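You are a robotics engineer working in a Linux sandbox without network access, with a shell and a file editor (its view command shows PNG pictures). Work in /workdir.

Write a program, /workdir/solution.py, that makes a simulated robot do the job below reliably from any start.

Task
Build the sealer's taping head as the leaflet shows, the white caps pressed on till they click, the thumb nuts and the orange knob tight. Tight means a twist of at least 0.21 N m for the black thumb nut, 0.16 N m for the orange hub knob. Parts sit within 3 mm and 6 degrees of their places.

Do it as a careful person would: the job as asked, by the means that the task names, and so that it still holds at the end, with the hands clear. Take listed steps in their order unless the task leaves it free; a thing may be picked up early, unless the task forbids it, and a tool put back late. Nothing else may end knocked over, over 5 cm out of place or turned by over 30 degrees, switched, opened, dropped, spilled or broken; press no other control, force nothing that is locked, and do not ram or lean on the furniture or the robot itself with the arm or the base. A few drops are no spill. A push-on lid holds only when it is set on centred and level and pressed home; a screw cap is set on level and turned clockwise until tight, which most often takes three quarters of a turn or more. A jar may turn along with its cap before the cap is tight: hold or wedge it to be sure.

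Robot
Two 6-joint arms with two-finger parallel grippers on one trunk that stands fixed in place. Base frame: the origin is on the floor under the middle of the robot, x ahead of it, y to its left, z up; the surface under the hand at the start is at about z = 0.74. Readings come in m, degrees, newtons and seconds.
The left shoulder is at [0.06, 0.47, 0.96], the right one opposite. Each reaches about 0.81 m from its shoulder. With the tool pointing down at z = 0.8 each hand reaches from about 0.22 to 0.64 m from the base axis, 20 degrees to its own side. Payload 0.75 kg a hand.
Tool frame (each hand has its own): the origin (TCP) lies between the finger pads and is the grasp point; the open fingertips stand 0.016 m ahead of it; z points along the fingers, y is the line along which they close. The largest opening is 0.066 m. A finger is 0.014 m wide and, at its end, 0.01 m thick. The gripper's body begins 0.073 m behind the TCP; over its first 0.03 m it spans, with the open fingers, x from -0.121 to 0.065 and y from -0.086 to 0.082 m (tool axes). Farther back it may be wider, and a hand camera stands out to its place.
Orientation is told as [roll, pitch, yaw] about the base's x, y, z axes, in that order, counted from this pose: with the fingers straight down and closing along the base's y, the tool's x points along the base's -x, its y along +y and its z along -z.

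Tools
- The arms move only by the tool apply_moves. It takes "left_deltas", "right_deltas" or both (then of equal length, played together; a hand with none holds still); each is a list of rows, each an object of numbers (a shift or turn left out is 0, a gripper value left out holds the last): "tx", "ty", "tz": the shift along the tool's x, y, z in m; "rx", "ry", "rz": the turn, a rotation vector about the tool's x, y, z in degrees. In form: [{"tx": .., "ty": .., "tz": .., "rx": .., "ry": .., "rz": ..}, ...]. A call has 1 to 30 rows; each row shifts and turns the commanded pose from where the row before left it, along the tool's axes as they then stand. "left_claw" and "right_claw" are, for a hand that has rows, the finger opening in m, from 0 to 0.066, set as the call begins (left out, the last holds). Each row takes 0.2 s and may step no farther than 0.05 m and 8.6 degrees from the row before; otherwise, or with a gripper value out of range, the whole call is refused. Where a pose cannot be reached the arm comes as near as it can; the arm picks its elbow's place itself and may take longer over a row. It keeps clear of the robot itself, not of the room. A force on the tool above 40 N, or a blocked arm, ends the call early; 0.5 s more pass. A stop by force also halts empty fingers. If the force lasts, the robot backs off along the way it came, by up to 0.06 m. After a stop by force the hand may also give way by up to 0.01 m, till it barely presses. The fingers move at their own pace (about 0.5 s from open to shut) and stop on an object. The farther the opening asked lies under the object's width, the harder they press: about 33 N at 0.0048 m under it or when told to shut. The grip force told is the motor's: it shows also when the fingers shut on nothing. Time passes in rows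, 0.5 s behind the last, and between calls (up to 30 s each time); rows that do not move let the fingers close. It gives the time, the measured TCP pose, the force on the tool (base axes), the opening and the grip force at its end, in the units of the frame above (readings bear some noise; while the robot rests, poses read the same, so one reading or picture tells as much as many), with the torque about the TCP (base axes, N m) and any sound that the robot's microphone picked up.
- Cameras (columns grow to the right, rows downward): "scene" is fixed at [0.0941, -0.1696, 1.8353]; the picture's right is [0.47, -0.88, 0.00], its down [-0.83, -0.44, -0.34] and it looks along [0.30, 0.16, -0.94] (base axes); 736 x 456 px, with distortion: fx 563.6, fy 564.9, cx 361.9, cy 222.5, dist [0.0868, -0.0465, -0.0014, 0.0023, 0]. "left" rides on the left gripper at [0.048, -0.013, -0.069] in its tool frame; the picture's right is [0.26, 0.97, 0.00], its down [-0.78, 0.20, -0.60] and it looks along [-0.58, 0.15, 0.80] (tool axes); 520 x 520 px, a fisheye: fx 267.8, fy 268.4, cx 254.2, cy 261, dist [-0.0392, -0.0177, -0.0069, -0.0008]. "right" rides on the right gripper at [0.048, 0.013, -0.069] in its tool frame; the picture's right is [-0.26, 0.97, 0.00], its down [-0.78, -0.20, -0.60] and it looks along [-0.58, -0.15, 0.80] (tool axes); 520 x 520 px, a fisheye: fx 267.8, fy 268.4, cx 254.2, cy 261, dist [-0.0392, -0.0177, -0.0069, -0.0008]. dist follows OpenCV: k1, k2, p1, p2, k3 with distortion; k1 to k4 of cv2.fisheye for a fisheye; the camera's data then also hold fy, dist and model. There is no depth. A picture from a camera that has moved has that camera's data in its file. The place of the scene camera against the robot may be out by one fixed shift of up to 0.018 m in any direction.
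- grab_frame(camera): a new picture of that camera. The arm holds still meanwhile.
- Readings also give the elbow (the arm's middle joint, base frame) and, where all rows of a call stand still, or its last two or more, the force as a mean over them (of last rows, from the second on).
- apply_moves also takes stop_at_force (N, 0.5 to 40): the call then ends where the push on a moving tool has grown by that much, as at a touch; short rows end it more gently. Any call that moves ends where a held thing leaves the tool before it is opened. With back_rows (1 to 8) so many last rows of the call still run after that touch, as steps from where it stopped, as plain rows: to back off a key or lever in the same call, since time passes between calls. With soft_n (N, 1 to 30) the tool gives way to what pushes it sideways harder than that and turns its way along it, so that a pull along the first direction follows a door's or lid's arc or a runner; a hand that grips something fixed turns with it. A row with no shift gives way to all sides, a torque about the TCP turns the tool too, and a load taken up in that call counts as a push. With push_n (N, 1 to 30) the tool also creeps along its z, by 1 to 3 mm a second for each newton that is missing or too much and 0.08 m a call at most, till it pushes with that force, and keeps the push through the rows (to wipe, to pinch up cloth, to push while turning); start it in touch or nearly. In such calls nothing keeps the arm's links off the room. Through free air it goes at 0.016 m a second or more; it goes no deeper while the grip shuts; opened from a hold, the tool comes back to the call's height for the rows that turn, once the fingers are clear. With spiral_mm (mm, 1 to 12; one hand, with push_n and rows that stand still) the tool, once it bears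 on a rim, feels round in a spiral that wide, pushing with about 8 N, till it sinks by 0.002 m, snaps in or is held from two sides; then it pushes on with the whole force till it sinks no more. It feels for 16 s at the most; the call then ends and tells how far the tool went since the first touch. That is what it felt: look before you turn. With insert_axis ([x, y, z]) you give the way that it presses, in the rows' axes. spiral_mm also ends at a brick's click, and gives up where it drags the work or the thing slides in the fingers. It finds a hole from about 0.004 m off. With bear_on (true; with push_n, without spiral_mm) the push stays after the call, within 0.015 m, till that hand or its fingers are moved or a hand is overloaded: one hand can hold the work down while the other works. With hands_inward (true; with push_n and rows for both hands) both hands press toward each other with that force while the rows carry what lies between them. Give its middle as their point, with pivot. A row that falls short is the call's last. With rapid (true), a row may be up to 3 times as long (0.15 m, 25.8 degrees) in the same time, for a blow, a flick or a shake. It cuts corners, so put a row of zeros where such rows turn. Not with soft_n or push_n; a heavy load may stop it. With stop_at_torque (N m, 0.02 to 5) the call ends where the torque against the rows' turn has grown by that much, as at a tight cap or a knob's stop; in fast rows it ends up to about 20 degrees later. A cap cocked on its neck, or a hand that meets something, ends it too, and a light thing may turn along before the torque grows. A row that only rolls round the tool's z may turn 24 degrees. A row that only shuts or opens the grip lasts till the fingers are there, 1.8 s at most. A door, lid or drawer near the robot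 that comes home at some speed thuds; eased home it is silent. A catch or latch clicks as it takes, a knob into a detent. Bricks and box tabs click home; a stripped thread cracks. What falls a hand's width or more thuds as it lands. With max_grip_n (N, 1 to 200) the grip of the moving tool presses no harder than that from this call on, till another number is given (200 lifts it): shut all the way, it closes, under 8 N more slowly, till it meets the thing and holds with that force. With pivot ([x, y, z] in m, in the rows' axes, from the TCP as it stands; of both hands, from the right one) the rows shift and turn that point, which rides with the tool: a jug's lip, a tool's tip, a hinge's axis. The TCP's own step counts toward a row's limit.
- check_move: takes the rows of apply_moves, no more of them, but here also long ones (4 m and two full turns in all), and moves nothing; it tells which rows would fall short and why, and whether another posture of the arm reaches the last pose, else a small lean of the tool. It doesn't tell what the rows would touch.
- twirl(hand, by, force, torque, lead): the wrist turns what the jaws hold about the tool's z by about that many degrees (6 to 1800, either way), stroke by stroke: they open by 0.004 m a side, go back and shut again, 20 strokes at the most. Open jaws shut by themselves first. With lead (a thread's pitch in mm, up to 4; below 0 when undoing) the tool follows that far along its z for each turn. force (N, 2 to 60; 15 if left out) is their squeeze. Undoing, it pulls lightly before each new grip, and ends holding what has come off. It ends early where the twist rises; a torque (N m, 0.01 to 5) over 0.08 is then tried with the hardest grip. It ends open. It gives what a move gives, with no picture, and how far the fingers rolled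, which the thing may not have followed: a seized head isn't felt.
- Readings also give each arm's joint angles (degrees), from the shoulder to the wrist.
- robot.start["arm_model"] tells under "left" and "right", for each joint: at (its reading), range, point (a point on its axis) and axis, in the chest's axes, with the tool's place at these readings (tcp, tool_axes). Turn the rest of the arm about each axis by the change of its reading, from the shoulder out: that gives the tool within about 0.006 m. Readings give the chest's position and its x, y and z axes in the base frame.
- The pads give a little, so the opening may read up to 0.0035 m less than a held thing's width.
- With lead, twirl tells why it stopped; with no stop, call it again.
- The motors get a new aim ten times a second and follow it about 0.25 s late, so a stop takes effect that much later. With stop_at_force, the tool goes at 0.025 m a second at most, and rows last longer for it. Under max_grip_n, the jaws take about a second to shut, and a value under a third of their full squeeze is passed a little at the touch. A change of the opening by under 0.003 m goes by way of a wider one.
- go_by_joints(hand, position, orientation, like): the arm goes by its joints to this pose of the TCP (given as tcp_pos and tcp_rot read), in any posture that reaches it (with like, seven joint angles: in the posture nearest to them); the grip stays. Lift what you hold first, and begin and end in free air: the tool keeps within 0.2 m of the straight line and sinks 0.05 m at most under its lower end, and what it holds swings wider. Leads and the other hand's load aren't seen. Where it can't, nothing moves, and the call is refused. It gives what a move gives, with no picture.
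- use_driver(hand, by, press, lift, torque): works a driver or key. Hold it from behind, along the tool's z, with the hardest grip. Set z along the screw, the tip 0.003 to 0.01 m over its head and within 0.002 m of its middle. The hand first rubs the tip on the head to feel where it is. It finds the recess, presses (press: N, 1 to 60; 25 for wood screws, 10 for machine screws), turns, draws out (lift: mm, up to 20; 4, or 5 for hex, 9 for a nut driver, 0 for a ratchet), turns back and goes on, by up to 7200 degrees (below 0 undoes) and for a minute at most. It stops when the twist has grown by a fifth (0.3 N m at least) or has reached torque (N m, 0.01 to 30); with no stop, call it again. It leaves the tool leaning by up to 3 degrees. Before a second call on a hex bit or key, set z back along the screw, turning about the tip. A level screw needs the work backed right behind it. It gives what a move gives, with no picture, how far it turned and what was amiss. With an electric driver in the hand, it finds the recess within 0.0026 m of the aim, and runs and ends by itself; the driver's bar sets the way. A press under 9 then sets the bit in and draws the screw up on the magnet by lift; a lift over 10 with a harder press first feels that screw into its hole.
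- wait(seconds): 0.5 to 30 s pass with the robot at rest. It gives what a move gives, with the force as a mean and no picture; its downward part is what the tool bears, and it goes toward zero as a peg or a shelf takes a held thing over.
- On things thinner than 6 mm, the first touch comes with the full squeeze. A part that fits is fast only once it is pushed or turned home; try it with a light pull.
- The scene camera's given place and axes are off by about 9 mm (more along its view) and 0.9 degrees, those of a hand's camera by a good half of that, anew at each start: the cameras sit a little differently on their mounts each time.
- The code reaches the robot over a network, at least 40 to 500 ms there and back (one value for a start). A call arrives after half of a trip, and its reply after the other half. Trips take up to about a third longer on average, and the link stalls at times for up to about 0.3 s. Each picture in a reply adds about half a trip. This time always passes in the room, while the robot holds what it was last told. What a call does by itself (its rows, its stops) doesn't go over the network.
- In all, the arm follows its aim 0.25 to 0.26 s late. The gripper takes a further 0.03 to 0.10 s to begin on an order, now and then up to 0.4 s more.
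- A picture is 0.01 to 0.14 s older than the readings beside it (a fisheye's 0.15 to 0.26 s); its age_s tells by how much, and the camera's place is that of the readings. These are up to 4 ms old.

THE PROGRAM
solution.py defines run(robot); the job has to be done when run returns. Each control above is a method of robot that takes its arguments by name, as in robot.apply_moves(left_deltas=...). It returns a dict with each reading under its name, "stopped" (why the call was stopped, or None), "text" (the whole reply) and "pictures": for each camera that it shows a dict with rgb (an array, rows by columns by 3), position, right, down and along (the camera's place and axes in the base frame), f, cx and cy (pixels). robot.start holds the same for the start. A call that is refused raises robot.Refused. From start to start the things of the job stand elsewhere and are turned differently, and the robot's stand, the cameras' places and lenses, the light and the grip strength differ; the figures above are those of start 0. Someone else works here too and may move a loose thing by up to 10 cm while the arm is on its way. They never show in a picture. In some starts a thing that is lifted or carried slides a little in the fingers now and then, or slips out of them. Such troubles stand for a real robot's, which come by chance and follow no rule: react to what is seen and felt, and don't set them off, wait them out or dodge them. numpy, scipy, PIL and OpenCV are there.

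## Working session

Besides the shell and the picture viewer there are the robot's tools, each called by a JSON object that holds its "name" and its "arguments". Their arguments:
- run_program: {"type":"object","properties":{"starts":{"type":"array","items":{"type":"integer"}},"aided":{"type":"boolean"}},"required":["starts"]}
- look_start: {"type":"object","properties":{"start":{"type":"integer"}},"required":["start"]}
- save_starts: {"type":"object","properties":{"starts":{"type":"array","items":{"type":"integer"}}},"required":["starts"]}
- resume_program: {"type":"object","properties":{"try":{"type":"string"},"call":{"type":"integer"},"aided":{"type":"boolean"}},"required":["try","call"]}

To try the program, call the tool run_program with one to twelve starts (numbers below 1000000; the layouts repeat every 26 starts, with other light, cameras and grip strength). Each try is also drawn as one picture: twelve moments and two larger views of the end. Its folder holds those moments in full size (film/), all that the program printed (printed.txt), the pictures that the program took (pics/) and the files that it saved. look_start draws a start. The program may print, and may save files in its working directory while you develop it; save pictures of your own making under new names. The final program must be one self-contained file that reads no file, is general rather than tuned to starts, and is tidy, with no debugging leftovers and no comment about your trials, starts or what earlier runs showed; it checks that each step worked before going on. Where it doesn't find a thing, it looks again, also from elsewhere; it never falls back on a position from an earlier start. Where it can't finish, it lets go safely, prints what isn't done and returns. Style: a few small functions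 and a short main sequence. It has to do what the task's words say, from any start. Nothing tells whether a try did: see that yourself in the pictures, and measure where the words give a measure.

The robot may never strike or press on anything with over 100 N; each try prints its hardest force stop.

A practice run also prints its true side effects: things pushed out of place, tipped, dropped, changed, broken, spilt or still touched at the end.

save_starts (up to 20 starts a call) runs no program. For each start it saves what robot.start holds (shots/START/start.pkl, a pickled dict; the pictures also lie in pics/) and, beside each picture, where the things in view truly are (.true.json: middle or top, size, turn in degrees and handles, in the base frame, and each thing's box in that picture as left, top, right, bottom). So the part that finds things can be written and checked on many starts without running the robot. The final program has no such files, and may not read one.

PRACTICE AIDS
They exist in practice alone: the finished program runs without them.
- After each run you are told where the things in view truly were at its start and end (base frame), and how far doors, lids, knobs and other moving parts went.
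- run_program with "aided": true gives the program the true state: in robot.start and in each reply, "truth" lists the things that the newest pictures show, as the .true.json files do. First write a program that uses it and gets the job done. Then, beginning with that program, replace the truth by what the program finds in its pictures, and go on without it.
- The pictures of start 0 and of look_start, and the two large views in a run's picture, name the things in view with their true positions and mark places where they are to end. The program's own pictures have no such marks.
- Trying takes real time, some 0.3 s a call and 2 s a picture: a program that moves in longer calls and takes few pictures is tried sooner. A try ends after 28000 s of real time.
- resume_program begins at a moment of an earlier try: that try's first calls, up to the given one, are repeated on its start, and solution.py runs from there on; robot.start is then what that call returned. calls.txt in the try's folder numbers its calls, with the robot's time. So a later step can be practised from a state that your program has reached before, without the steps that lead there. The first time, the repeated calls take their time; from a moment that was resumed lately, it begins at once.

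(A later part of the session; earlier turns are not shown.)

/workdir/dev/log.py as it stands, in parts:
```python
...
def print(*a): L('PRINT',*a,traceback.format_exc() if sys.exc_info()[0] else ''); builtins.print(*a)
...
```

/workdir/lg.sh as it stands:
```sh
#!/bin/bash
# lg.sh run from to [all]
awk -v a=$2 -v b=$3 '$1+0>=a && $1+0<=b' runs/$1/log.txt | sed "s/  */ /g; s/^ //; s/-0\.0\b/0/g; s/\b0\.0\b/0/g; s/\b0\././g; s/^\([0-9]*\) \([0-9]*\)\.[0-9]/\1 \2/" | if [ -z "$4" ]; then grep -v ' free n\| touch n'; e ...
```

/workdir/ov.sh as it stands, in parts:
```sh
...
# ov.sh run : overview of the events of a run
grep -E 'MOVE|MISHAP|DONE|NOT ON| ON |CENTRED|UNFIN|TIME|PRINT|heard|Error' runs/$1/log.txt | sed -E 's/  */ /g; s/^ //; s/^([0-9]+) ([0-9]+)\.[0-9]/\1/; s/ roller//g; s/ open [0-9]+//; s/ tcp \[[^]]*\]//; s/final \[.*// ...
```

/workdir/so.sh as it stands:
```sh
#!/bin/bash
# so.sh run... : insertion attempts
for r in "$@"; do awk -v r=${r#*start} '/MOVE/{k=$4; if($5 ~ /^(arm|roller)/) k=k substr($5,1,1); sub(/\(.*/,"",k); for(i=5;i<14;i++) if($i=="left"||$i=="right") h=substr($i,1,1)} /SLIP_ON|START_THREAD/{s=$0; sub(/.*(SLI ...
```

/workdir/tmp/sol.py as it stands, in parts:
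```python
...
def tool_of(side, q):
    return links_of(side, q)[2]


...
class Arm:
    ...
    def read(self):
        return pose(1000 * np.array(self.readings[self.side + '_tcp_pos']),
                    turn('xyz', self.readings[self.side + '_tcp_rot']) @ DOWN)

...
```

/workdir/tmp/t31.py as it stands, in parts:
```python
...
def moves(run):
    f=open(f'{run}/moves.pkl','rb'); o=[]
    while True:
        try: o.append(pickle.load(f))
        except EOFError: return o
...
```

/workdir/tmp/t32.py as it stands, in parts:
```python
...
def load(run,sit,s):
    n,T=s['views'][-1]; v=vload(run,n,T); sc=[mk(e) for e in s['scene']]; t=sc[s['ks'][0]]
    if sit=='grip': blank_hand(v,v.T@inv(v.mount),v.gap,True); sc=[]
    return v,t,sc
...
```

```bash
cd /workdir; for s in 14 16 2; do echo == $s; grep "stroke\|TIGHTEN" runs/016_start$s/log.txt | sed -E 's/.*stroke n([0-9]+) f([0-9]+).*\((T|F)[a-z]*, ([-0-9.]*), np.int64\(([0-9]*).*/n\1f\2\3\4/; s/.*TIGHTEN/\nT:/' | tr '\n' ' ' | cut -c1-900; echo; done; W=200 ./lg.sh 016_start14 255 293 all | grep -v "call" | head -50
```

```text
== 14
 T: n3f0T0.09 n9f14T0.15 n9f14T0.15 n9f14T0.16 n9f14T0.19 n9f14T0.18 n9f14T0.13 n9f14T0.14 n9f14T0.15 n9f14T0.09 n9f14T0.14 n9f14T0.17 n9f14T0.15 n9f14T0.15 n9f14T0.18 n9f14T0.05 n9f14T0.17 n9f14T0.16 n9f14T0.11 n9f14T0.31 n3f14T0.26 n9f18T0.32 n3f18T0.3 n9f22T0.38 n3f22T0.35 n9f27T0.58 n3f27T0.5  T: n3f0T-0.07 n14f20T0.14 n14f20T0.04 n14f20T0.07 n14f20T0.06 n14f20T0.09 n14f20T0.07 n14f20T0.08 n14f20T0.01 n14f20T0.1 n14f20T0.09 n14f20T0.12 n14f20T0.2 n14f20F0.13 n3f20T0.11 n14f25F0.03 n3f25T0.31 

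== 16
 T: n3f0T0.04 n14f20T0.07 n14f20T0.08 n14f20T0.07 n14f20T0.06 n14f20T0.06 n14f20T0.09 n14f20T-0.01 n14f20T0.04 n14f20T0.02 n14f20T-0.01 n14f20T0.1 n14f20F0.0 n3f20T0.27 n14f25F-0.02 n3f25T0.22 n14f31F0.01 n3f31T0.39  T: n3f0T0.08 n9f14T0.12 n9f14T0.19 n9f14T0.15 n9f14T0.16 n9f14T0.16 n9f14T0.14 n9f14T0.19 n9f14T0.15 n9f14T0.17 n9f14T0.15 n9f14T0.16 n9f14T0.13 n9f14T0.16 n9f14T0.16 n9f14T0.15 n9f14T0.17 n9f14T0.15 n9f14T0.25 n9f14T0.16 n9f14T0.18 n9f14T0.11 n9f14T0.16 n9f14T0.31 n3f14T0.23 n9f18T0.29 n3f18T0.33 n9f22T0.39 n3f22T0.34 n9f27T0.54 n3f27T0.5 

== 2
 T: n3f0T0.04 n14f20T-0.02 n14f20T0.1 n14f20T0.02 n14f20T0.04 n14f20T0.07 n14f20T-0.01 n14f20T0.0 n14f20T-0.02 n14f20T0.04 n14f20T0.09 n14f20T0.39 n3f20T0.31 n14f25F0.05 n3f25T0.34 n14f31F0.05 n3f31T0.22 n14f39F0.05 n3f39T0.21 n14f49F0.01 n3f49T0.24 n14f61F-0.01 n3f61T0.27 n14f76F-0.01 n3f76T0.15 n14f76F0.04 n3f76T0.12 n14f76F0.05 n3f76T0.18 n14f76F0.01 n3f76T0.25 n14f95F-0.05 n3f95T0.22 n14f119F0.04 n3f119T0.22 n14f149F0.02 n3f149T0.1 n14f149F0.03 n3f149T0.18 n14f149F0.01 n3f149T0.19 n14f149F-0.02 n3f149T0.24 n14f186F-0.02 n3f186T0.18 n14f186F-0.01 n3f186T0.3  T: n3f0T0.05 n14f20F0.0 n3f20T0.47 

255 659 r free n9 to [515.2 -30.3 843.1] miss [-.5 -.1 -.1][0 .1 -.2] F[-20.9 -13.6 1.1] T[.03 -.19 -.09]
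255 659 stroke n9 f14 stop -> (True, .16, np.int64(120))
257 666 r touch n8 to [514.8 -30.0 843.1] miss [-.9 .7 .3][-.1 .5 .2] F[-4.4 -6.3 3.7] T[-.09 .10 .11]
259 673 r free n9 to [515.2 -30.3 843.1] miss [.1 -.7 -.2][-.2 -.2 -.1] F[-19.3 -13.3 .7] T[.02 -.21 -.08]
259 673 stroke n9 f14 stop -> (True, .11, np.int64(120))
261 682 r touch n8 to [514.8 -30.0 843.1] miss [1.3 .3 -.3][-.1 .3 -.1] F[-4.0 -6.8 2.7] T[.23 .04 .31]
263 689 r free n9 to [515.2 -30.3 843.1] miss [.2 .1 .9][.1 .2 0] F[-21.0 -14.3 .6] T[.02 -.23 -.14]
263 689 stroke n9 f14 stop -> (True, .31, np.int64(120))
265 693 r touch n2 to [515.0 -30.3 843.1] miss [-.5 0 1.1][.2 -.6 -.1] F[17.6 13.2 1.6] T[-.07 .26 .26]
267 697 r free n3 to [515.2 -30.3 843.1] miss [.6 -.1 0][-.1 0 .3] F[-19.6 -12.4 .8] T[.02 -.23 -.12]
267 697 stroke n3 f14 -> (True, .26, np.int64(30))
269 703 r touch n8 to [514.8 -30.0 843.1] miss [.8 .1 -.4][.1 -.1 .4] F[-8.5 -13.6 .5] T[.12 -.04 .32]
271 710 r free n9 to [515.2 -30.3 843.1] miss [-.8 1.5 1.1][0 -.1 -.1] F[-19.9 -13.6 .6] T[.13 -.12 -.10]
272 712 r free n1 to [515.2 -30.3 843.1] miss [.3 .6 .8][0 -.3 0] F[-2.7 -1.5 1.9] T[-.07 .08 .02]
272 712 stroke n9 f18 stop -> (True, .32, np.int64(120))
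274 716 r touch n2 to [515.0 -30.3 843.1] miss [.1 .8 1.1][.1 -.5 0] F[17.9 13.9 -.1] T[-.05 .36 .30]
276 720 r free n3 to [515.2 -30.3 843.1] miss [-.7 -.6 -.8][0 0 .1] F[-20.6 -13.4 .6] T[.04 -.15 -.13]
276 720 stroke n3 f18 -> (True, .3, np.int64(30))
278 728 r touch n8 to [514.8 -30.0 843.1] miss [-1.0 .8 -.3][.1 -.1 .5] F[-9.5 -14.7 .8] T[.30 .00 .38]
280 735 r free n9 to [515.2 -30.3 843.1] miss [.7 -.9 .3][.2 .1 0] F[-19.0 -13.6 -.1] T[.01 -.22 -.13]
280 735 stroke n9 f22 stop -> (True, .38, np.int64(120))
282 739 r touch n2 to [515.0 -30.3 843.1] miss [-.3 -.4 -1.1][.1 -.5 .1] F[19.0 14.2 -5.5] T[.03 .36 .35]
284 743 r free n3 to [515.2 -30.3 843.1] miss [.4 -1.1 -.6][-.1 0 .1] F[-19.3 -14.2 .3] T[.03 -.21 -.10]
284 743 stroke n3 f22 -> (True, .35, np.int64(30))
286 750 r touch n8 to [514.8 -30.0 843.1] miss [.8 .4 .1][-.4 .1 .7] F[-12.9 -19.0 .7] T[.28 -.14 .58]
288 757 r free n9 to [515.2 -30.3 843.1] miss [-1.1 1.1 .4][.1 -.1 -.2] F[-19.3 -13.6 1.2] T[.01 -.19 -.14]
289 759 r free n1 to [515.2 -30.3 843.1] miss [.3 .2 .1][.2 -.1 -.2] F[-19.0 -12.4 .7] T[.03 -.19 -.10]
289 759 stroke n9 f27 stop -> (True, .58, np.int64(120))
291 762 r touch n2 to [515.0 -30.3 843.1] miss [-.5 .1 .6][.1 -1.0 .6] F[21.8 16.8 -4.6] T[.03 .32 .50]
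293 766 r free n3 to [515.2 -30.3 843.1] miss [-.2 .4 -1.2][-.1 .1 -.1] F[-20.0 -14.3 .6] T[.01 -.25 -.11]
293 766 stroke n3 f27 -> (True, .5, np.int64(30))
293 766 EXAMINE
```

```bash
cd /workdir; cat > tmp/t40.py <<'E'
import pickle,glob,re,numpy as np
np.set_printoptions(precision=1,suppress=True,linewidth=200)
rows=[]
for d in sorted(glob.glob('runs/01[56]_*')):
    try: f=open(d+'/moves.pkl','rb')
    except: continue
    M=[]
    while True:
        try: M.append(pickle.load(f))
        except EOFError: break
    Ls=[l for l in open(d+'/log.txt') if re.search(r' (free|touch) n\d',l)]
    for m,l in zip(M,Ls):
        F=np.array(re.search(r'F\[([^\]]*)\]',l).group(1).split(),float)
        if m['free']: rows.append((d,m['q'],np.linalg.norm(F),m['held']))
q=np.array([r[1] for r in rows]); F=np.array([r[2] for r in rows]); D=np.array([r[0] for r in rows])
for lo in range(25,100,5):
    k=(q[:,2]>=lo)&(q[:,2]<lo+5)
    if k.any(): print(lo,k.sum(),np.percentile(F[k],[50,90,100]))
for d in np.unique(D):
    k=(D==d)&(q[:,2]<55)&(q[:,2]>40)
    if k.any(): print(d,k.sum(),np.percentile(F[k],[50,90,100]))
E
python3 tmp/t40.py; grep -n "force" runs/016_start13/log.txt | cut -c1-260 | head -12; grep -c "stopped in row.*force" runs/01[56]*/log.txt
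```

```text
30 11 [ 6.1 18.4 19.8]
35 104 [22.1 24.6 27.5]
40 68 [18.1 21.4 24.7]
45 121 [12.4 22.6 27.4]
50 179 [12.4 19.8 26. ]
55 150 [11.8 17.9 22. ]
60 148 [13.5 15.8 18.5]
65 110 [12.  15.4 18.3]
70 134 [13.4 15.2 16.6]
75 157 [11.5 14.  15. ]
80 110 [11.3 13.7 14.9]
85 69 [10.9 12.8 14.4]
90 61 [ 9.2 13.1 14.3]
95 114 [ 4.9 10.3 12.2]
runs/015_start13 5 [16.3 19.1 19.8]
runs/015_start14 7 [17.  19.2 20. ]
runs/015_start16 4 [18.1 18.8 19.1]
runs/015_start17 5 [17.5 18.5 18.5]
runs/015_start2 10 [15.1 19.1 20.1]
runs/015_start22 5 [17.  19.  19.2]
runs/015_start5 4 [15.7 17.8 18.6]
runs/015_start6 3 [15.7 16.  16.1]
runs/016_start13 102 [13.8 21.1 24.2]
runs/016_start14 36 [11.  23.8 27.4]
runs/016_start16 51 [14.  23.6 26. ]
runs/016_start17 28 [ 9.5 19.  21.3]
runs/016_start2 32 [ 7.7 18.3 22.4]
runs/016_start22 28 [13.6 21.  23.2]
runs/016_start5 42 [12.  22.4 24.7]
runs/016_start6 6 [15.4 18.3 18.7]
106: 110  286.7   call  gap 22.1 grip 26.1 F[5.2 4.2 -0.7] T[-0.17 0.33 0.14] stopped in row 5 (right hand): the force on the tool passed its limit at 40 N
108: 111  287.7 MISHAP stopped in row 5 (right hand): the force on the tool passed its limit at 40 N (the readings are from after the stop); the commanded pose is now the measured one < follow < travel < go < aim_at < put_on
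112: 112  290.1   call  gap 22.0 grip 25.9 F[6.7 6.0 -1.8] T[-0.16 0.37 0.13] stopped in row 7 (right hand): the force on the tool passed its limit at 40 N
114: 113  291.1 MISHAP stopped in row 7 (right hand): the force on the tool passed its limit at 40 N (the readings are from after the stop); the commanded pose is now the measured one < follow < travel < go < put_down < set_aside
118: 114  293.7   call  gap 21.9 grip 25.9 F[7.0 5.8 -0.6] T[-0.20 0.26 0.07] stopped in row 7 (right hand): the force on the tool passed its limit at 40 N
120: 115  294.6 MISHAP stopped in row 7 (right hand): the force on the tool passed its limit at 40 N (the readings are from after the stop); the commanded pose is now the measured one < follow < travel < go < put_down < set_aside
124: 116  297.1   call  gap 21.0 grip 25.7 F[7.5 6.9 -0.5] T[-0.19 0.27 0.12] stopped in row 7 (right hand): the force on the tool passed its limit at 40 N
126: 117  298.1 MISHAP stopped in row 7 (right hand): the force on the tool passed its limit at 40 N (the readings are from after the stop); the commanded pose is now the measured one < follow < travel < go < put_down < set_aside
130: 118  300.2   call  gap 20.9 grip 26.5 F[2.1 2.8 -0.8] T[-0.19 0.31 0.08] stopped in row 5 (right hand): the force on the tool passed its limit at 40 N
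132: 119  301.2 MISHAP stopped in row 5 (right hand): the force on the tool passed its limit at 40 N (the readings are from after the stop); the commanded pose is now the measured one < follow < travel < go < put_down < set_aside
runs/015_start13/log.txt:0
runs/015_start14/log.txt:0
runs/015_start16/log.txt:0
runs/015_start17/log.txt:0
runs/015_start2/log.txt:0
runs/015_start22/log.txt:0
runs/015_start5/log.txt:0
runs/015_start6/log.txt:0
runs/016_start13/log.txt:10
runs/016_start14/log.txt:0
runs/016_start16/log.txt:0
runs/016_start17/log.txt:4
runs/016_start2/log.txt:0
runs/016_start22/log.txt:17
runs/016_start5/log.txt:10
runs/016_start6/log.txt:0
```

```bash
cd /workdir; grep -h "stopped in row.*force" runs/016_start{17,22,5}/log.txt | cut -c1-200 | sed -n '1,3p;5,7p;22,24p'; cat > tmp/t41.py <<'E'
import pickle,numpy as np,sys
exec(open('tmp/sol.py').read())
np.set_printoptions(precision=1,suppress=True,linewidth=200)
f=open('runs/016_start13/moves.pkl','rb');M=[]
while True:
    try: M.append(pickle.load(f))
    except EOFError: break
for m in M:
    if 104<=m['n']<=135: print(m['n'],m['side'],m['held'],'q0',m['q0'],'q',m['q'],len(m['target']),'min elbow',m['target'][:,2].min().round(1),tool_of(m['side'],m['q'])[:3,3])
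E
python3 tmp/t41.py; W=200 ./lg.sh 016_start13 96 112 all
```

```text
 540 1336.7   call  gap 45.6 grip 29.1 F[-4.7 4.3 -5.1] T[-0.02 -0.16 0.03] heard: pop | stopped in row 7 (left hand): the force on the tool passed its limit at 40 N
 541 1337.6 MISHAP stopped in row 7 (left hand): the force on the tool passed its limit at 40 N (the readings are from after the stop); the commanded pose is now the measured one < follow < travel < p
 542 1339.7   call  gap 45.6 grip 29.6 F[-6.2 6.1 -2.1] T[0.05 -0.10 0.05] stopped in row 7 (left hand): the force on the tool passed its limit at 40 N
 347  960.2   call  gap 16.4 grip 33.4 F[3.0 -7.4 -0.5] T[0.14 0.37 0.05] stopped in row 6 (left hand): the force on the tool passed its limit at 44 N
 348  961.3 MISHAP stopped in row 6 (left hand): the force on the tool passed its limit at 44 N (the readings are from after the stop); the commanded pose is now the measured one < follow < travel < g
 366 1007.5   call  gap 16.6 grip 32.9 F[2.7 -8.8 0.9] T[0.00 0.43 0.07] stopped in row 8 (left hand): the force on the tool passed its limit at 48 N
 120  274.6   call push_n=8 spiral_mm=3 gap 19.9 grip 33.2 F[2.7 -2.4 -1.7] T[0.25 0.06 0.10] the left tool went since the first touch: [-0.0004, 0.0002, -0.0002] | stopped in row 2 (left hand): the f
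 445 1094.6   call  gap 21.8 grip 33.3 F[-2.9 -7.6 4.2] T[0.22 -0.08 -0.06] stopped in row 22 (right hand): the force on the tool passed its limit at 45 N
 446 1095.4 MISHAP stopped in row 22 (right hand): the force on the tool passed its limit at 45 N (the readings are from after the stop); the commanded pose is now the measured one < follow < travel <
105 right None q0 [ 44.4  64.   41.6  21.3  32.6 -30. ] q [ 44.5  64.2  40.8  20.4  32.5 -28.8] 1 min elbow 40.9 [549.2  63.3 818.3]
106 right None q0 [ 44.5  64.2  40.8  20.4  32.5 -28.8] q [ 44.6  65.1  40.8  20.7  31.6 -29.1] 3 min elbow 40.7 [548.9  63.6 809.3]
107 right None q0 [ 44.6  65.1  40.8  20.7  31.6 -29.1] q [ 44.5  66.6  40.3  22.4  30.9 -30.9] 3 min elbow 40.5 [547.8  64.7 796.5]
108 right None q0 [ 44.5  66.6  40.3  22.4  30.9 -30.9] q [ 44.4  67.8  40.1  23.2  29.9 -31.9] 3 min elbow 40.1 [548.4  63.7 784.6]
121 right roll q0 [ 45.4  64.6  37.1  13.7  55.2 -20.7] q [  13.7   53.7   64.4   52.9   60.5 -103.5] 25 min elbow 34.6 [ 589.9 -198.4  809. ]
123 right roll q0 [  13.7   53.7   64.4   52.9   60.5 -103.5] q [  13.7   53.9   64.5   53.1   59.8 -104.3] 2 min elbow 64.5 [ 591.7 -198.3  807.1]
124 right roll q0 [  13.7   53.9   64.5   53.1   59.8 -104.3] q [  14.2   54.7   64.5   54.8   59.3 -106.1] 3 min elbow 64.5 [ 589.9 -191.3  802.1]
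126 right None q0 [  14.2   54.6   64.7   54.9   59.2 -106.4] q [  13.9   50.5   64.6   52.5   62.  -102.3] 4 min elbow 64.8 [ 590.4 -194.7  840.7]
128 right None q0 [  13.9   50.5   64.6   52.5   62.  -102.3] q [ 26.2  50.4  47.7  10.4  70.  142.7] 34 min elbow 47.1 [ 590.8 -171.6  869.8]
130 right None q0 [ 26.2  50.4  47.7  10.4  70.  142.7] q [ 25.8  53.4  51.9  11.1  62.4 140.6] 3 min elbow 49.8 [ 594.  -173.9  819.9]
132 right None q0 [ 25.8  53.4  51.9  11.1  62.4 140.6] q [ 25.8  52.9  53.6  11.   60.7 140.1] 1 min elbow 53.0 [ 592.9 -175.7  815.4]
133 right None q0 [ 25.8  52.9  53.6  11.   60.7 140.1] q [ 25.9  53.7  54.7  11.3  58.8 139.7] 3 min elbow 53.8 [ 591.9 -174.9  803.1]
134 right None q0 [ 25.9  53.7  54.7  11.3  58.8 139.7] q [ 25.9  55.1  54.2  11.2  58.1 139.8] 3 min elbow 54.1 [ 592.8 -175.   791.3]
135 right None q0 [ 25.9  55.1  54.2  11.2  58.1 139.8] q [ 25.9  56.5  54.2  11.2  56.7 139.4] 3 min elbow 54.1 [ 593.7 -175.3  777.9]
96 260 r touch n3 to [566.0 -81.0 755.0] miss [.6 .5 1.4][-.1 -.1 0] F[6.4 5.6 6.8] T[-.31 .35 .06]
96 260 lowered [1.3 -.1 .4] for 0 F[6.4 5.6 6.8] T[-.31 .35 .06]
97 262 EXAMINE
98 263 r free n3 to [564.2 -81.0 865.2] miss [-.3 -.9 -.6][-.1 -.1 0] F[-.6 -1.4 -6.3] T[.17 -.20 -.05]
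99 267 r free n8 to [533.7 -104.9 920.0] miss [.4 -1.4 -.3][.1 0 .3] F[.8 -.1 -5.7] T[.20 -.19 .04]
100 267 cam v100 moved [-.1 .3 .2][-.08 -.10 -.03] sup .55/924
100 267 fit hub v100 moved [.2 -.7 .2][.1 -.1 .3] sup .31/354 at [566.0 -80.9 788.9] 
100 267 DONE hub
100 267 MOVE roll(585 43 764 t0L s0.49) right cost 5.4 open 42 tilt 45>45 tcp [-39.1 24.2 44.4] final [565.3 -80.5 772.0]
101 273 r free n12 to [545.8 67.4 876.1] miss [.2 1.5 3.5][.3 -.4 -.3] F[-1.2 -1.3 2.7] T[-.18 .26 .08]
102 273 fit roll v102 moved [0 .2 .2][-.1 0 0] sup .49/256 at [584.9 43.4 764.3] 
103 276 r free n4 to [545.8 67.6 818.2] miss [-1.3 -2.3 -3.9][-.5 .3 .2] F[-9.5 -8.4 3.6] T[-.16 .16 .12]
104 276 fit roll v104 moved [0 0 0][-.1 0 0] sup .34/272 at [584.9 43.4 764.3] 
105 278 r free n1 to [545.8 67.7 818.2] miss [.9 -.9 -.8][-.2 -.1 -.4] F[-14.8 -13.9 3.4] T[.02 .02 .00]
106 280 r touch n3 to [546.4 67.1 806.5] miss [-.1 .1 1.9][-.1 0 -.2] F[-8.8 -8.4 3.5] T[-.22 .21 .08]
107 281 r touch n3 to [546.1 67.4 795.6] miss [-1.0 .9 0][.1 .2 .2] F[-9.4 -7.9 4.6] T[-.28 .21 .13]
108 283 r touch n3 to [545.8 67.7 784.7] miss [-.2 -.3 -1.1][0 .2 .1] F[-15.0 -12.4 4.3] T[-.11 .17 .05]
109 285 call right_claw=0 max_grip_n=200 gap 22.0 grip 25.7 F[-16.2 -15.1 4.4] T[.31 -.18 -.10] 
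109 285 AIM_AT
110 286 call gap 22.1 grip 26.1 F[5.2 4.2 -.7] T[-.17 .33 .14] stopped in row 5 (right hand): the force on the tool passed its limit at 40 N
110 286 . ['stops so far: 1, the hardest at 40 N']
111 287 MISHAP stopped in row 5 (right hand): the force on the tool passed its limit at 40 N (the readings are from after the stop); the commanded pose is now the measured one < follow < travel < go <
111 287 RECOVER
111 287 SET_ASIDE
111 287 PUT_DOWN
112 290 call gap 22.0 grip 25.9 F[6.7 6.0 -1.8] T[-.16 .37 .13] stopped in row 7 (right hand): the force on the tool passed its limit at 40 N
112 290 . ['stops so far: 2, the hardest at 40 N']
```

```bash
cd /workdir; ./so.sh 016_start{5,6,17,22,13,14,2,16} 015_start{5,6,17,22,13,14,2,16} | cut -c1-1500
```

```text
blacka: 5:83 l 3 [-1.1 -.1 60.9] ok [.2 -.3 50.1] | 6:82 l 3 [.6 -.3 60.1] ok [.6 -.3 51.3] | 17:79 l 3 [-.7 -.2 59.4] ok [-.6 .4 50.5] | 22:97 l 3 [-.3 -.4 59.9] ok [0 .2 50.5]
blackr: 5:244 r 3 [.2 -.6 54.7] SP FAIL [.4 -4.1 50.9] | 5:255 r 4 [.1 .7 56.3] SP FAIL [1.3 -1.4 51.2] | 5:269 r 6 [-.2 -1.1 57.1] SP FAIL [3.7 -9.2 51.3] | 5:300 r 3 [.6 -.2 54.8] SP ok [1.3 -1.9 -.6] | 17:254 r 3 [.2 .6 54.8] ok [-.7 .0 46.3] | 22:279 r 3 [.8 -.1 55.9] SP FAIL [2.1 -.7 50.2] | 22:291 r 4 [-.1 .4 55.6] ok [-.4 -1.1 45.0]
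bluea: 5:112 l 3 [-.8 1.0 64.1] ok [2.2 -1.0 47.5] | 17:142 r 3 [-.3 -.1 59.1] ok [-.5 .3 49.2] | 22:126 l 3 [1.5 2.4 59.3] SP FAIL [-.1 17.6 7.5] | 22:137 l 4 [.2 .8 59.8] SP ok [1.8 2.8 35.9] | 22:178 r 3 [.3 .2 59.9] ok [0 .1 50.6]
cap: 17:278 r 3 [-.2 .6 11.3] ok [-.7 .6 3.3] | 17:316 r 3 [.1 .1 10.5] ok [.0 .5 1.9] | 22:318 r 3 [1.7 2.0 8.9] SP FAIL [.1 -8.8 8.1]
cover: 13:399 l 3 [-.8 -.4 15.6] ok [.2 .3 8.0] | 14:388 l 3 [.3 .6 15.3] ok [-.3 1.0 4.9] | 2:193 l 3 [-.5 -.6 14.8] ok [-.1 .3 5.6] | 16:163 l 3 [.1 .5 15.1] ok [.0 .1 5.5]
hub: 13:90 r 3 [.2 -.5 79.4] ok [.4 -.7 71.8] | 14:98 r 3 [-.5 -.7 79.3] ok [-.5 -.7 71.5] | 2:539 l 3 [.1 -.4 81.1] ok [-.9 -.1 69.2] | 16:338 r 3 [.4 .1 79.7] ok [1.0 -.8 68.2]
knob: 13:172 r 0 [-1.0 .1 11.8] ok [-1.2 -.3 10.4] | 14:154 r 0 [0 -.2 13.4] ok [-.4 .1 9.8] | 16:393 r 0 [.7 -.2 13.0] ok [.5 .9 6.5]
link: 5:164 l 3 [-.4 -1.2 20.9] ok [-.9 -1.3 10.6] | 17:173 l 3 [.4 0 18.5] SP ok [3.1 .2 -.1] | 22:206 l 3 [-.3 .0 18.3] ok [-.8 -1.3 11.1]
nut: 13:421 r 0 [0 -.4 12.3] ok [-1.1 1.5 7.9] | 14:414 r 0 [-.7 -1.0 10.3] ok [-2.0 -.5 8.8] | 2:217 l 0 [-.4 -.4 11.4] FAIL [-.2 -.4 19.1] | 2:230 l 3 [.0 -.3 11.4] SP ok [.2 .6 6.5] | 16:190 r 0 [1.0 1.4 18.2] FAIL [.7 8.3 17.6] | 16:207 r 3 [-1.9 -1.3 8.9] SP ok [.4 -.8 8.0]
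redr: 5:220 r 3 [.5 .3 54.7] SP ok [-.1 -3.6 -.2] | 17:218 r 3 [-.4 -.5 56.1] SP FAIL [-.8 -3.5 51.6] | 17:229 r 4 [-.3 .0 56.6] SP ok [-1.1 -1.0 -.4] | 22:243 r 3 [-1.1 -1.7 58.6] SP FAIL [-3.9 3.2 51.1] | 22:253 r 4 [.1 .3 56.1] SP ok [-2.4 .3 -.6]
roll: 13:145 r 3 [.1 -.2 45.4] ok [-.1 0 35.5] | 14:130 l 3 [.2 -1.0 46.3] ok [-.8 -1.0 32.8] | 2:570 l 3 [.5 -.8 44.7] ok [-.8 -.7 31.7] | 16:368 l 3 [-.7 -.2 45.2] ok [1.5 1.0 34.7]
tube: 13:312 r 3 [.4 -.2 75.5] ok [-.7 -.2 65.0] | 13:341 r 3 [.2 .5 76.3] ok [.6 .8 66.4] | 13:371 r 3 [-.9 -1.1 74.7] SP ok [.6 2.6 -.9] | 14:310 r 3 [.4 0 77.2] ok [0 -.2 66.2] | 14:335 r 3 [-.2 .0 75.4] ok [.0 .1 66.5] | 14:363 r 3 [-.2 .5 76.1] ok [-.2 .3 66.9] | 2:85 l 3 [.2 -.1 74.4] ok [.1 -.5 68.0] | 2:115 r 3 [.4 .3 76.1] ok [.1 .5 63.9] | 2:145 r 3 [1.3 -.7 74.2] SP ok [1.1 .2 -1.4] | 16:80 r 3 [0 .1 74.1] ok [.4 -.1 68.7] | 16:105 r 3 [-.6 .5 75.2] ok [-.5 .4 65.1] | 16:131 r 3 [-.1 -.1 75.3] ok [.5 -.7 67.0]
```

```bash
cd /workdir; W=150 ./lg.sh 016_start17 205 262 all | grep -v "call" | sed 's/ T\[.*//' | head -90
```

```text
205 525 r free n4 to [546.4 -309.1 827.3] miss [.7 .7 3.1][.2 -.4 -.1] F[2.3 1.4 3.6]
206 525 fit red roller v206 moved [-.1 .2 .4][0 -.1 0] sup .74/196 at [544.3 -308.9 774.4] 
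207 527 r touch n3 to [546.9 -308.6 818.2] miss [0 -.5 -.2][-.1 0 0] F[-.5 .1 2.8]
208 529 r touch n3 to [546.7 -308.7 805.9] miss [0 -.4 1.2][.1 0 0] F[1.7 1.2 2.8]
209 530 r touch n3 to [546.5 -308.8 793.7] miss [.4 1.0 0][0 -.4 .1] F[-.5 .8 2.5]
210 532 r touch n3 to [546.3 -308.9 781.4] miss [-.5 -.9 -.7][0 .3 .1] F[-5.2 -1.7 2.9]
211 533 AIM_AT
213 541 r free n24 to [345.7 .8 846.4] miss [.8 -.7 .5][0 0 .3] F[-8.3 -14.1 -1.8]
214 541 fit red roller v214 moved [0 .2 -.6][.1 -.4 0] sup .69/177 at [345.7 .3 872.5] 
214 541 cam v214 moved [.8 -.6 0][.11 .30 .20] sup .43/537
214 541 fit black arm v214 moved [0 0 0][0 0 .4] sup .37/264 at [393.2 34.9 788.8] yaw -143.7
214 541 fit blue arm v214 moved [0 0 0][0 0 0] sup .48/88 at [380.2 -126.5 788.8] yaw 146.3
215 543 r free n4 to [346.1 .3 832.4] miss [.4 -1.2 -1.4][-.1 .1 0] F[2.4 2.7 1.7]
216 543 fit red roller v216 moved [0 0 0][0 0 0] sup .69/176 at [345.8 -.8 855.9] 
216 543 cam v216 moved [.5 -.6 .4][.08 .26 .10] sup .43/473
216 543 fit black arm v216 moved [0 0 0][0 0 .1] sup .39/251 at [393.3 34.8 788.8] yaw -143.6
216 543 fit blue arm v216 moved [0 0 0][0 0 -.5] sup .43/103 at [380.4 -126.2 788.8] yaw 145.8
217 546 r free n1 to [346.2 .1 825.4] miss [0 0 -.2][.1 0 -.1] F[3.0 2.8 2.7]
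218 547 r touch n2 to [346.2 .1 817.6] miss [0 .6 .5][.1 -.1 -.1] F[2.3 3.3 3.4]
218 547 SLIP_ON 3 [-.4 -.5 56.1]
219 549 r touch n4 to [346.2 .7 807.6] miss [-.5 1.1 5.8][.2 -.1 -.1] F[3.6 6.3 13.1]
221 567 -> False [-.8 -3.5 51.6] F[2.6 4.6 2.1]
222 569 r free n3 to [344.8 3.4 838.6] miss [-.3 .3 -2.6][-.2 0 .1] F[-.3 -.9 -7.1]
222 569 AIM_AT
223 572 r free n5 to [346.2 .1 846.4] miss [1.4 0 1.0][.1 -.3 .2] F[-1.2 -.6 -6.8]
224 572 fit red roller v224 moved [0 0 0][0 0 0] sup .68/177 at [346.5 .1 872.6] 
224 572 cam v224 moved [.8 -.9 -.2][.11 .31 .28] sup .43/539
224 572 fit black arm v224 moved [0 0 0][0 0 -2.5] sup .37/267 at [392.6 35.7 788.8] yaw -146.1
224 572 fit blue arm v224 moved [0 0 0][0 0 0] sup .50/95 at [380.4 -126.2 788.8] yaw 145.8
225 575 r free n4 to [344.1 3.1 832.4] miss [-.4 -1.5 -3.4][-.4 0 0] F[.7 .5 2.0]
226 575 fit red roller v226 moved [0 0 0][0 .1 0] sup .68/177 at [343.1 1.7 854.2] 
226 575 cam v226 moved [.1 -.1 .3][.09 .22 .00] sup .43/467
226 575 fit black arm v226 moved [0 0 0][0 0 0] sup .36/253 at [392.6 35.7 788.8] yaw -146.0
226 575 fit blue arm v226 moved [0 0 0][0 0 .4] sup .44/97 at [380.3 -126.5 788.8] yaw 146.2
227 577 r free n1 to [344.1 3.0 825.4] miss [-.3 -1.2 -1.4][-.4 .4 -.1] F[-2.5 -5.0 2.3]
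228 578 r touch n2 to [344.1 3.0 817.6] miss [.5 .4 1.5][.2 0 -.1] F[1.0 2.5 3.1]
229 580 r free n1 to [344.1 3.0 817.6] miss [.3 .2 1.0][.2 0 -.1] F[1.4 1.4 2.2]
229 580 SLIP_ON 4 [-.3 0 56.6]
230 582 r touch n4 to [344.4 3.2 807.6] miss [-.7 1.3 5.3][0 -.3 0] F[-.5 -1.1 10.9]
231 594 . []
232 595 -> True [-1.1 -1.0 -.4] F[1.4 1.2 -1.7]
232 595 LOWER
232 595 lowered [-1.1 -1.0 -.4] for 0 F[1.4 1.2 -1.7]
233 596 EXAMINE
234 598 r free n4 to [343.7 2.9 852.3] miss [-.5 -.3 .5][.2 -.1 -.1] F[-.6 -2.1 -5.9]
236 608 r free n34 to [323.5 -31.3 920.0] miss [.9 .2 1.4][.3 -.1 -.1] F[7.2 12.2 -1.0]
237 608 cam v237 moved [-.6 -.2 .5][.04 -.02 -.00] sup .48/1158
237 608 fit black arm v237 moved [0 0 0][0 0 -1.7] sup .53/419 at [392.2 36.4 788.8] yaw -147.7
237 608 fit blue arm v237 moved [0 0 0][0 0 -.1] sup .42/336 at [380.3 -126.4 788.8] yaw 146.1
237 608 fit red roller v237 moved [-.8 -.1 -.1][.1 .4 0] sup .71/196 at [343.2 5.6 786.9] 
237 608 DONE red roller
237 608 MOVE black roller(619 -555 765 t0L s0.77) right cost 0 open 66 tilt -5>-5 tcp [-1.4 1.4 31.8] final [344.1 -102.0 762.0]
238 616 r free n24 to [617.3 -553.6 876.9] miss [0 -.1 -.4][-.1 .2 -.2] F[-13.2 3.2 -.7]
239 616 fit black roller v239 moved [.1 .5 -.2][0 0 0] sup .68/194 at [618.8 -554.5 764.9] 
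240 618 r free n4 to [617.4 -553.1 818.6] miss [2.1 -1.3 3.4][-.4 -.5 -.4] F[3.3 -.7 3.7]
241 618 fit black roller v241 moved [-.1 0 .2][0 0 0] sup .65/194 at [618.7 -554.5 765.1] 
242 620 r free n1 to [617.3 -553.1 818.8] miss [.1 -.2 -1.5][-.1 -.3 0] F[5.8 -.7 3.2]
243 622 r touch n3 to [617.4 -553.2 806.0] miss [-.1 .1 3.0][0 -.4 .1] F[4.2 -.2 3.9]
244 623 r touch n3 to [617.3 -553.2 794.6] miss [-2.5 .2 -2.6][.1 .6 .1] F[-6.7 1.6 2.7]
245 625 r touch n2 to [617.3 -553.1 783.3] miss [-.4 -.9 -.5][0 .1 .1] F[-4.2 1.2 3.7]
246 627 r touch n3 to [617.3 -553.1 771.9] miss [-.4 -.4 .1][0 .1 .1] F[-7.3 1.1 3.5]
247 628 AIM_AT
249 636 r free n29 to [344.1 -102.0 846.4] miss [.5 .9 1.1][.3 0 .2] F[7.3 9.7 -2.7]
250 636 fit black roller v250 moved [.9 .3 -.3][.1 -.4 0] sup .64/169 at [344.3 -101.1 872.7] 
250 636 cam v250 moved [-.2 -.6 -.2][.11 -.14 .07] sup .48/944
250 636 fit black arm v250 moved [0 0 0][0 0 .7] sup .38/212 at [392.4 36.1 788.8] yaw -147.0
250 636 fit blue arm v250 moved [0 0 0][0 0 .2] sup .38/215 at [380.2 -126.5 788.8] yaw 146.3
251 639 r free n4 to [343.9 -102.3 832.4] miss [-1.7 -.9 -1.3][-.2 -.1 -.1] F[-.9 -1.6 2.3]
252 639 fit black roller v252 moved [0 0 0][0 -.1 0] sup .61/167 at [341.6 -102.0 855.9] 
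252 639 cam v252 moved [-.2 -.1 -.2][.03 -.06 .03] sup .48/871
252 639 fit black arm v252 moved [0 0 0][0 0 0] sup .40/204 at [392.4 36.1 788.8] yaw -147.0
252 639 fit blue arm v252 moved [0 0 0][0 0 0] sup .32/213 at [380.2 -126.5 788.8] yaw 146.3
253 642 r free n1 to [343.9 -102.3 825.4] miss [-.1 .3 .3][.1 -.2 0] F[-.5 -.5 2.3]
254 643 r touch n2 to [343.9 -102.3 817.6] miss [-.5 -.4 -.8][-.1 0 0] F[-.3 1.9 1.6]
254 643 SLIP_ON 3 [.2 .6 54.8]
255 645 r touch n4 to [343.4 -102.7 807.6] miss [1.1 0 .7][0 .1 -.3] F[.4 1.6 3.9]
255 645 -> True [-.7 0 46.3] F[.4 1.6 3.9]
255 645 LOWER
256 647 r touch n4 to [344.4 -102.7 792.3] miss [.3 .6 0][.1 .1 -.2] F[.7 3.4 3.4]
257 648 r touch n4 to [344.8 -102.1 776.3] miss [.3 .2 -.1][0 0 -.2] F[1.6 2.0 2.4]
258 650 r touch n4 to [345.1 -102.0 761.0] miss [.7 .4 .2][0 -.2 -.1] F[1.8 2.3 3.3]
258 650 lowered [-1.2 -1.6 -.8] for 0 F[1.8 2.3 3.3]
259 651 EXAMINE
260 653 r free n4 to [343.4 -99.8 852.2] miss [-2.6 -3.4 -1.8][-.3 .3 .2] F[-.9 -1.4 -5.9]
261 659 r free n20 to [319.5 -134.0 920.0] miss [2.5 1.1 1.7][.5 -.1 0] F[5.8 7.5 -2.1]
262 659 cam v262 moved [-.4 -.4 .1][.08 -.07 .04] sup .46/1044
262 659 fit black arm v262 moved [0 0 0][0 0 -.7] sup .50/376 at [392.2 36.4 788.8] yaw -147.7
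262 659 fit blue arm v262 moved [0 0 0][0 0 -.6] sup .52/394 at [380.4 -126.2 788.8] yaw 145.7
262 659 fit black roller v262 moved [-.5 -.9 -.8][-.8 .6 0] sup .71/196 at [344.8 -101.3 786.2] 
262 659 DONE black roller
```

```bash
cd /workdir; rm -rf tmp/src_v14; cp -r src tmp/src_v14; W=170 ./lg.sh 016_start16 181 209 all | sed 's/ T\[[^]]*\]//' | head -60; cat tmp/t30.py; cat tmp/mock.py | head -60
```

```text
182 419 r free n29 to [417.9 133.9 853.7] miss [-.8 -.5 -3.6][-.4 0 0] F[-4.2 -6.8 1.8]
183 419 fit nut v183 moved [-1.1 .3 -.4][-.7 -1.2 2.0] sup .41/111 at [416.7 135.0 859.8] 
183 419 cam v183 moved [1.1 -.3 -1.2][-.03 -.06 -.03] sup .10/28 .78/74
184 421 r free n3 to [417.9 133.9 839.7] miss [1.1 .5 2.7][.4 -.4 .2] F[1.4 .5 3.4]
185 421 fit nut v185 moved [.2 0 -.7][-.3 .5 1.1] sup .47/111 at [418.6 134.3 851.1] 
185 421 cam v185 moved [.2 -.1 .2][.03 .04 -.01] sup .13/28 .77/76
186 423 r touch n3 to [417.9 133.9 831.7] miss [-1.8 -.5 -3.0][-.1 .6 -.2] F[5.9 7.7 6.1]
187 424 r free n1 to [417.9 133.9 831.7] miss [-1.2 -.9 -3.0][-.4 -.1 .4] F[-7.5 -9.7 1.1]
188 426 r free n1 to [417.9 133.9 831.7] miss [1.2 -1.7 -1.9][-.4 -.3 .3] F[-11.0 -16.7 .8]
189 427 r free n1 to [417.9 133.9 831.7] miss [-1.0 .6 -1.3][.1 .3 -.1] F[-2.9 -4.9 2.1]
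190 429 r free n1 to [417.9 133.9 831.7] miss [1.0 1.4 6.5][.3 -.3 .1] F[2.2 4.6 -4.5]
190 429 START_THREAD 0 [1.0 1.4 18.2]
191 430 r touch n1 to [418.9 135.3 833.7] miss [-1.0 -.5 -1.7][-.2 .3 -.2] F[-1.3 -.4 2.6]
192 431 r touch n1 to [419.5 135.6 831.7] miss [-1.2 0 -1.0][-.2 .4 0] F[-11.4 -16.8 1.4]
193 432 r touch n1 to [419.8 135.4 829.5] miss [-1.3 1.0 -.6][.2 .3 0] F[6.8 10.2 5.2]
194 433 r touch n1 to [420.0 134.7 827.5] miss [-1.3 1.9 1.3][.3 .2 -.1] F[7.7 11.6 6.1]
195 434 r touch n1 to [420.1 133.8 825.5] miss [-1.2 3.1 3.2][.6 .2 .1] F[5.2 8.8 7.4]
195 434 pushed to [418.8 137.0 828.7] F[5.2 8.8 7.4]
196 437 r touch n7 to [418.8 137.0 826.2] miss [1.8 2.3 3.1][.7 0 .2] F[-8.2 -20.7 1.7]
197 438 r touch n1 to [420.6 139.3 833.2] miss [-1.9 2.9 4.4][.6 0 .1] F[-.7 -2.6 -5.0]
197 438 -> False [.7 8.3 17.6] F[-.7 -2.6 -5.0]
198 440 r free n3 to [417.6 139.8 862.6] miss [-1.1 3.0 3.2][.8 .2 .1] F[1.4 2.4 -5.1]
198 440 AIM_AT
199 444 r free n13 to [417.9 133.9 853.7] miss [.4 -1.2 2.6][-.4 .1 -.2] F[10.2 16.5 -2.7]
200 444 fit nut v200 moved [.1 .2 -.5][.1 .3 -.6] sup .44/110 at [418.0 133.3 864.9] 
200 444 cam v200 moved [1.0 -.4 -1.2][-.04 -.04 -.03] sup .11/28 .78/75
201 447 r free n4 to [417.9 133.9 839.7] miss [1.1 -2.0 -3.1][-.7 .1 -.2] F[.3 1.1 2.5]
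202 447 fit nut v202 moved [-.1 0 .3][.2 .8 -.8] sup .49/109 at [419.0 132.7 845.0] 
202 447 cam v202 moved [.1 .1 .1][.04 -.00 -.02] sup .15/28 .77/76
203 449 r touch n2 to [417.9 133.9 831.7] miss [-.8 -.3 .2][-.1 .1 .1] F[11.8 17.0 -3.8]
204 450 r free n1 to [417.9 133.9 831.7] miss [1.7 2.1 6.7][1.0 -.4 0] F[-2.4 -3.9 -5.4]
205 452 r free n1 to [417.9 133.9 831.7] miss [.9 1.5 4.8][.3 -.7 0] F[-3.3 -4.9 2.9]
206 453 r free n1 to [417.9 133.9 831.7] miss [-2.4 -.7 -2.8][-.1 .1 .2] F[-3.0 -4.2 3.4]
207 454 r free n1 to [417.9 133.9 831.7] miss [-1.9 -1.3 -2.8][-.4 .3 -.1] F[-10.8 -15.1 1.4]
207 454 START_THREAD 3 [-1.9 -1.3 8.9]
208 455 r touch n1 to [416.0 132.6 826.7] miss [1.1 1.9 2.5][.8 -.3 -.3] F[-1.7 -.4 6.4]
209 456 r touch n1 to [415.3 131.5 824.7] miss [1.8 3.0 4.5][1.0 -.3 -.2] F[8.3 12.6 8.5]
209 456 pushed to [417.1 134.6 829.2] F[8.3 12.6 8.5]
from dv import *
class FA:
    def __init__(s,side): s.side=side; s.model=Model(side,np.eye(4)); s.bad_poses=[]
def fake(S):
    b=object.__new__(Bench); b.arms=[FA('left'),FA('right')]; b.scene=S; b.plate=S[0]; b.phantoms=[]; b.stages=leaflet_steps(b.plate); P=S[0].T
    c=grid(*(np.arange(a,b_,3) for a,b_ in zip(Volume.LOW[:2],Volume.HIGH[:2]))); b.on_table=np.uint8((c[...,0]>P[0,3]-160)&(abs(c[...,1]-P[1,3])<645))
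    def loose(kind):
        t=[t for t in b.scene if t.kind==kind and t.loose]
        if not t: raise Unfinished('none')
        return t
    b.loose=loose
    return b
def tilt(T): return np.degrees(np.arccos(-T[2,2]))*(1 if T[2,0]<=0 else -1)
def ang(t): return '' if t.T[2,2]>.95 else '(%.0f)'%np.degrees(np.arccos(t.T[2,2].clip(-1,1)))
def simulate(b,stop=None):
    o=''
    for k,seat in enumerate(b.seats):
        if k==stop: return seat
        cleared=[]; o+=' | '+seat.kind; t0=time.time()
        for n in range(7):
            try: m=next_move(b,seat,cleared)
            except Unfinished: o+=' NONE'; break
            t=m.thing
            if not np.isfinite(m.cost): o+=ang(t)+' FAIL'; break
            o+=' %s%s%s%.1f[%.0f>%.0f]'%('' if t.kind==seat.kind else '<'+t.kind+'>',ang(t),m.arm.side[0],m.cost,tilt(m.source@m.grasp),tilt(m.target@m.grasp))
            t.T=m.target
            if m.final: break
            t.T=resting(t.kind,t.centre[:2],rest_of(t.T))
        b.forget(t); b.scene.append(seat.part); seat.done=True
        try:
            if seat.kind in SCREWS:
                arm,tools=best_stroke(b.arms,b.terrain(seat.part),seat.part,*TURNING[seat.kind][:2]); o+=' {%s %d t%.0f}'%(arm.side[0],15*len(tools)-15,tilt(tools[0]))
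            if seat.kind=='cap':
                arm,tool=best_grasp(b.arms,b.terrain(seat.part),seat.part,PRESSING,0); o+=' {%s t%.0f}'%(arm.side[0],tilt(tool))
            if any(seat is st[-1] for st in b.stages):
                for sw in b.stages[0]:
                    hold=PINCHING['cap' if b.stages[1][-1].done else 'axle']; arm,tool=best_grasp(b.arms,b.terrain(),Thing(sw.kind,sw.T),hold,hold.width+24); o+=' {pinch %s t%.0f}'%(arm.side[0],tilt(tool))
        except (Mishap,Unfinished) as e: o+=' {FAIL %s}'%e
        if time.time()-t0>12: o+=' %.0fs'%(time.time()-t0)
    return o
if __name__=='__main__':
  for s in map(int,sys.argv[1:]):
    b=fake(scene_of(s)); t0=time.time(); o=simulate(b)
    print(s,b.plate.T[:2,3].round(),'%.0fs'%(time.time()-t0),o.replace(' roller',''),flush=True)
"""Control-flow smoke test of solution.py (dev build) with a kinematic mock robot and stubbed vision."""
import sys,os,pickle,glob,random; sys.path.insert(0,'/workdir'); os.makedirs('/tmp/mock',exist_ok=True); os.chdir('/tmp/mock'); os.system('rm -f /tmp/mock/*')
import solution as S, numpy as np
from solution import pose,turn,spin,DOWN,Rotation,inv
run=sys.argv[1]; fail=float(sys.argv[2]) if len(sys.argv)>2 else 0; random.seed(int(sys.argv[3]) if len(sys.argv)>3 else 0)
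st=pickle.load(open('/workdir/shots/%s/start.pkl'%run.split('start')[1],'rb'))
class R:
    class Refused(Exception): pass
    def __init__(s): s.start=st; s.cmd={}; s.q={}; s.gap={'left':66,'right':66}; s.t=0; s.want=None; s.turns=0; s.r=dict(st)
    def out(s,h,**k):
        a=S.joints_of(h,s.cmd[h]); f=S.friction(h,a); s.q[h]=np.clip(s.q.get(h,a),a+f[0],a+f[1]); T=S.tool_of(h,s.q[h]); s.t+=1; s.T=T
        s.r.update({h+'_tcp_pos':T[:3,3]/1000,h+'_tcp_rot':Rotation.from_matrix(T[:3,:3]@DOWN).as_euler('xyz',degrees=True),h+'_finger_gap':s.gap[h]/1000,h+'_force':[0,0,0],h+'_torque':[0,0,0],'time':s.t,'stopped':None,'text':''}); s.r.update(k); return dict(s.r)
    def go_by_joints(s,hand,position,orientation,like=None): s.cmd[hand]=pose(1000*np.array(position),turn('xyz',orientation)@DOWN); return s.out(hand)
    def grab_frame(s,camera):
        r=s.out(camera); T=s.T@arms[camera].told_mount; p=dict(st['pictures'][camera]); p.update(position=T[:3,3]/1000,right=T[:3,0],down=T[:3,1],along=T[:3,2]); r['pictures']={camera:p}; return r
    def apply_moves(s,**k):
        h='left' if 'left_deltas' in k else 'right'; rows=k[h+'_deltas']; assert 1<=len(rows)<=30; extra={}
        for r in rows:
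            t=np.array([r.get(n,0) for n in('tx','ty','tz')]); w=np.array([r.get(n,0) for n in('rx','ry','rz')]); assert S.length(t)<=.05 and S.length(w)<=8.6
            s.cmd[h]=s.cmd[h]@pose(1000*t,spin(w))
        if h+'_claw' in k: s.gap[h]=k[h+'_claw']*1000 or (s.want or 0); s.want=None
        names=[f.name for f in S.traceback.extract_stack()]
        if 'is_held_down' in names: extra[h+'_force']=[0,0,-15]
        if 'press_home' in names and 'push' in names: extra['text']='heard: snap'
        if 'turn_once' in names and s.gap[h]<36 and len(rows)>2:
            s.turns+=1
            if s.turns%6 in(4,5): extra[h+'_torque']=[0,0,.5]
        if random.random()<fail:
            if random.random()<.5: extra['stopped']='force'
            elif arms[h].held: s.gap[h]=0
        s.t+=.2*len(rows)
        return s.out(h,**extra)
robot=R(); bench,_=S.load_state(sorted(glob.glob('/workdir/runs/%s/state*.pkl'%run))[0],robot); arms={a.side:a for a in bench.arms}
for a in bench.arms: a.jump(S.joints_of(a.side,a.home))
S.align=lambda look,frame,spread,reach:(np.eye(4),np.zeros(6),np.eye(6)); S.support=lambda *a:(.6,200)
S.wrap(S.Arm,'grasp',lambda arm,kind,*a:setattr(robot,'want',S.HOLDS[kind].width))
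lost=[]; S.wrap(S.Bench,'relocate',lambda b,t:lost.append(t))
def ts(views,scene,*a):
    while lost:
        t=lost.pop(); scene.append(S.Thing(t.kind,S.resting(t.kind,bench.spots(t)[0],S.rest_of(t.T))))
S.take_stock=ts; S.Bench.survey=lambda s:None; S.Bench=lambda r:bench; S.Dev.limit=1e9
src=open('/workdir/src/k_main.py').read(); exec(src[src.index('def run('):],S.__dict__); S.run(robot); print('calls',S.Dev.calls)
```

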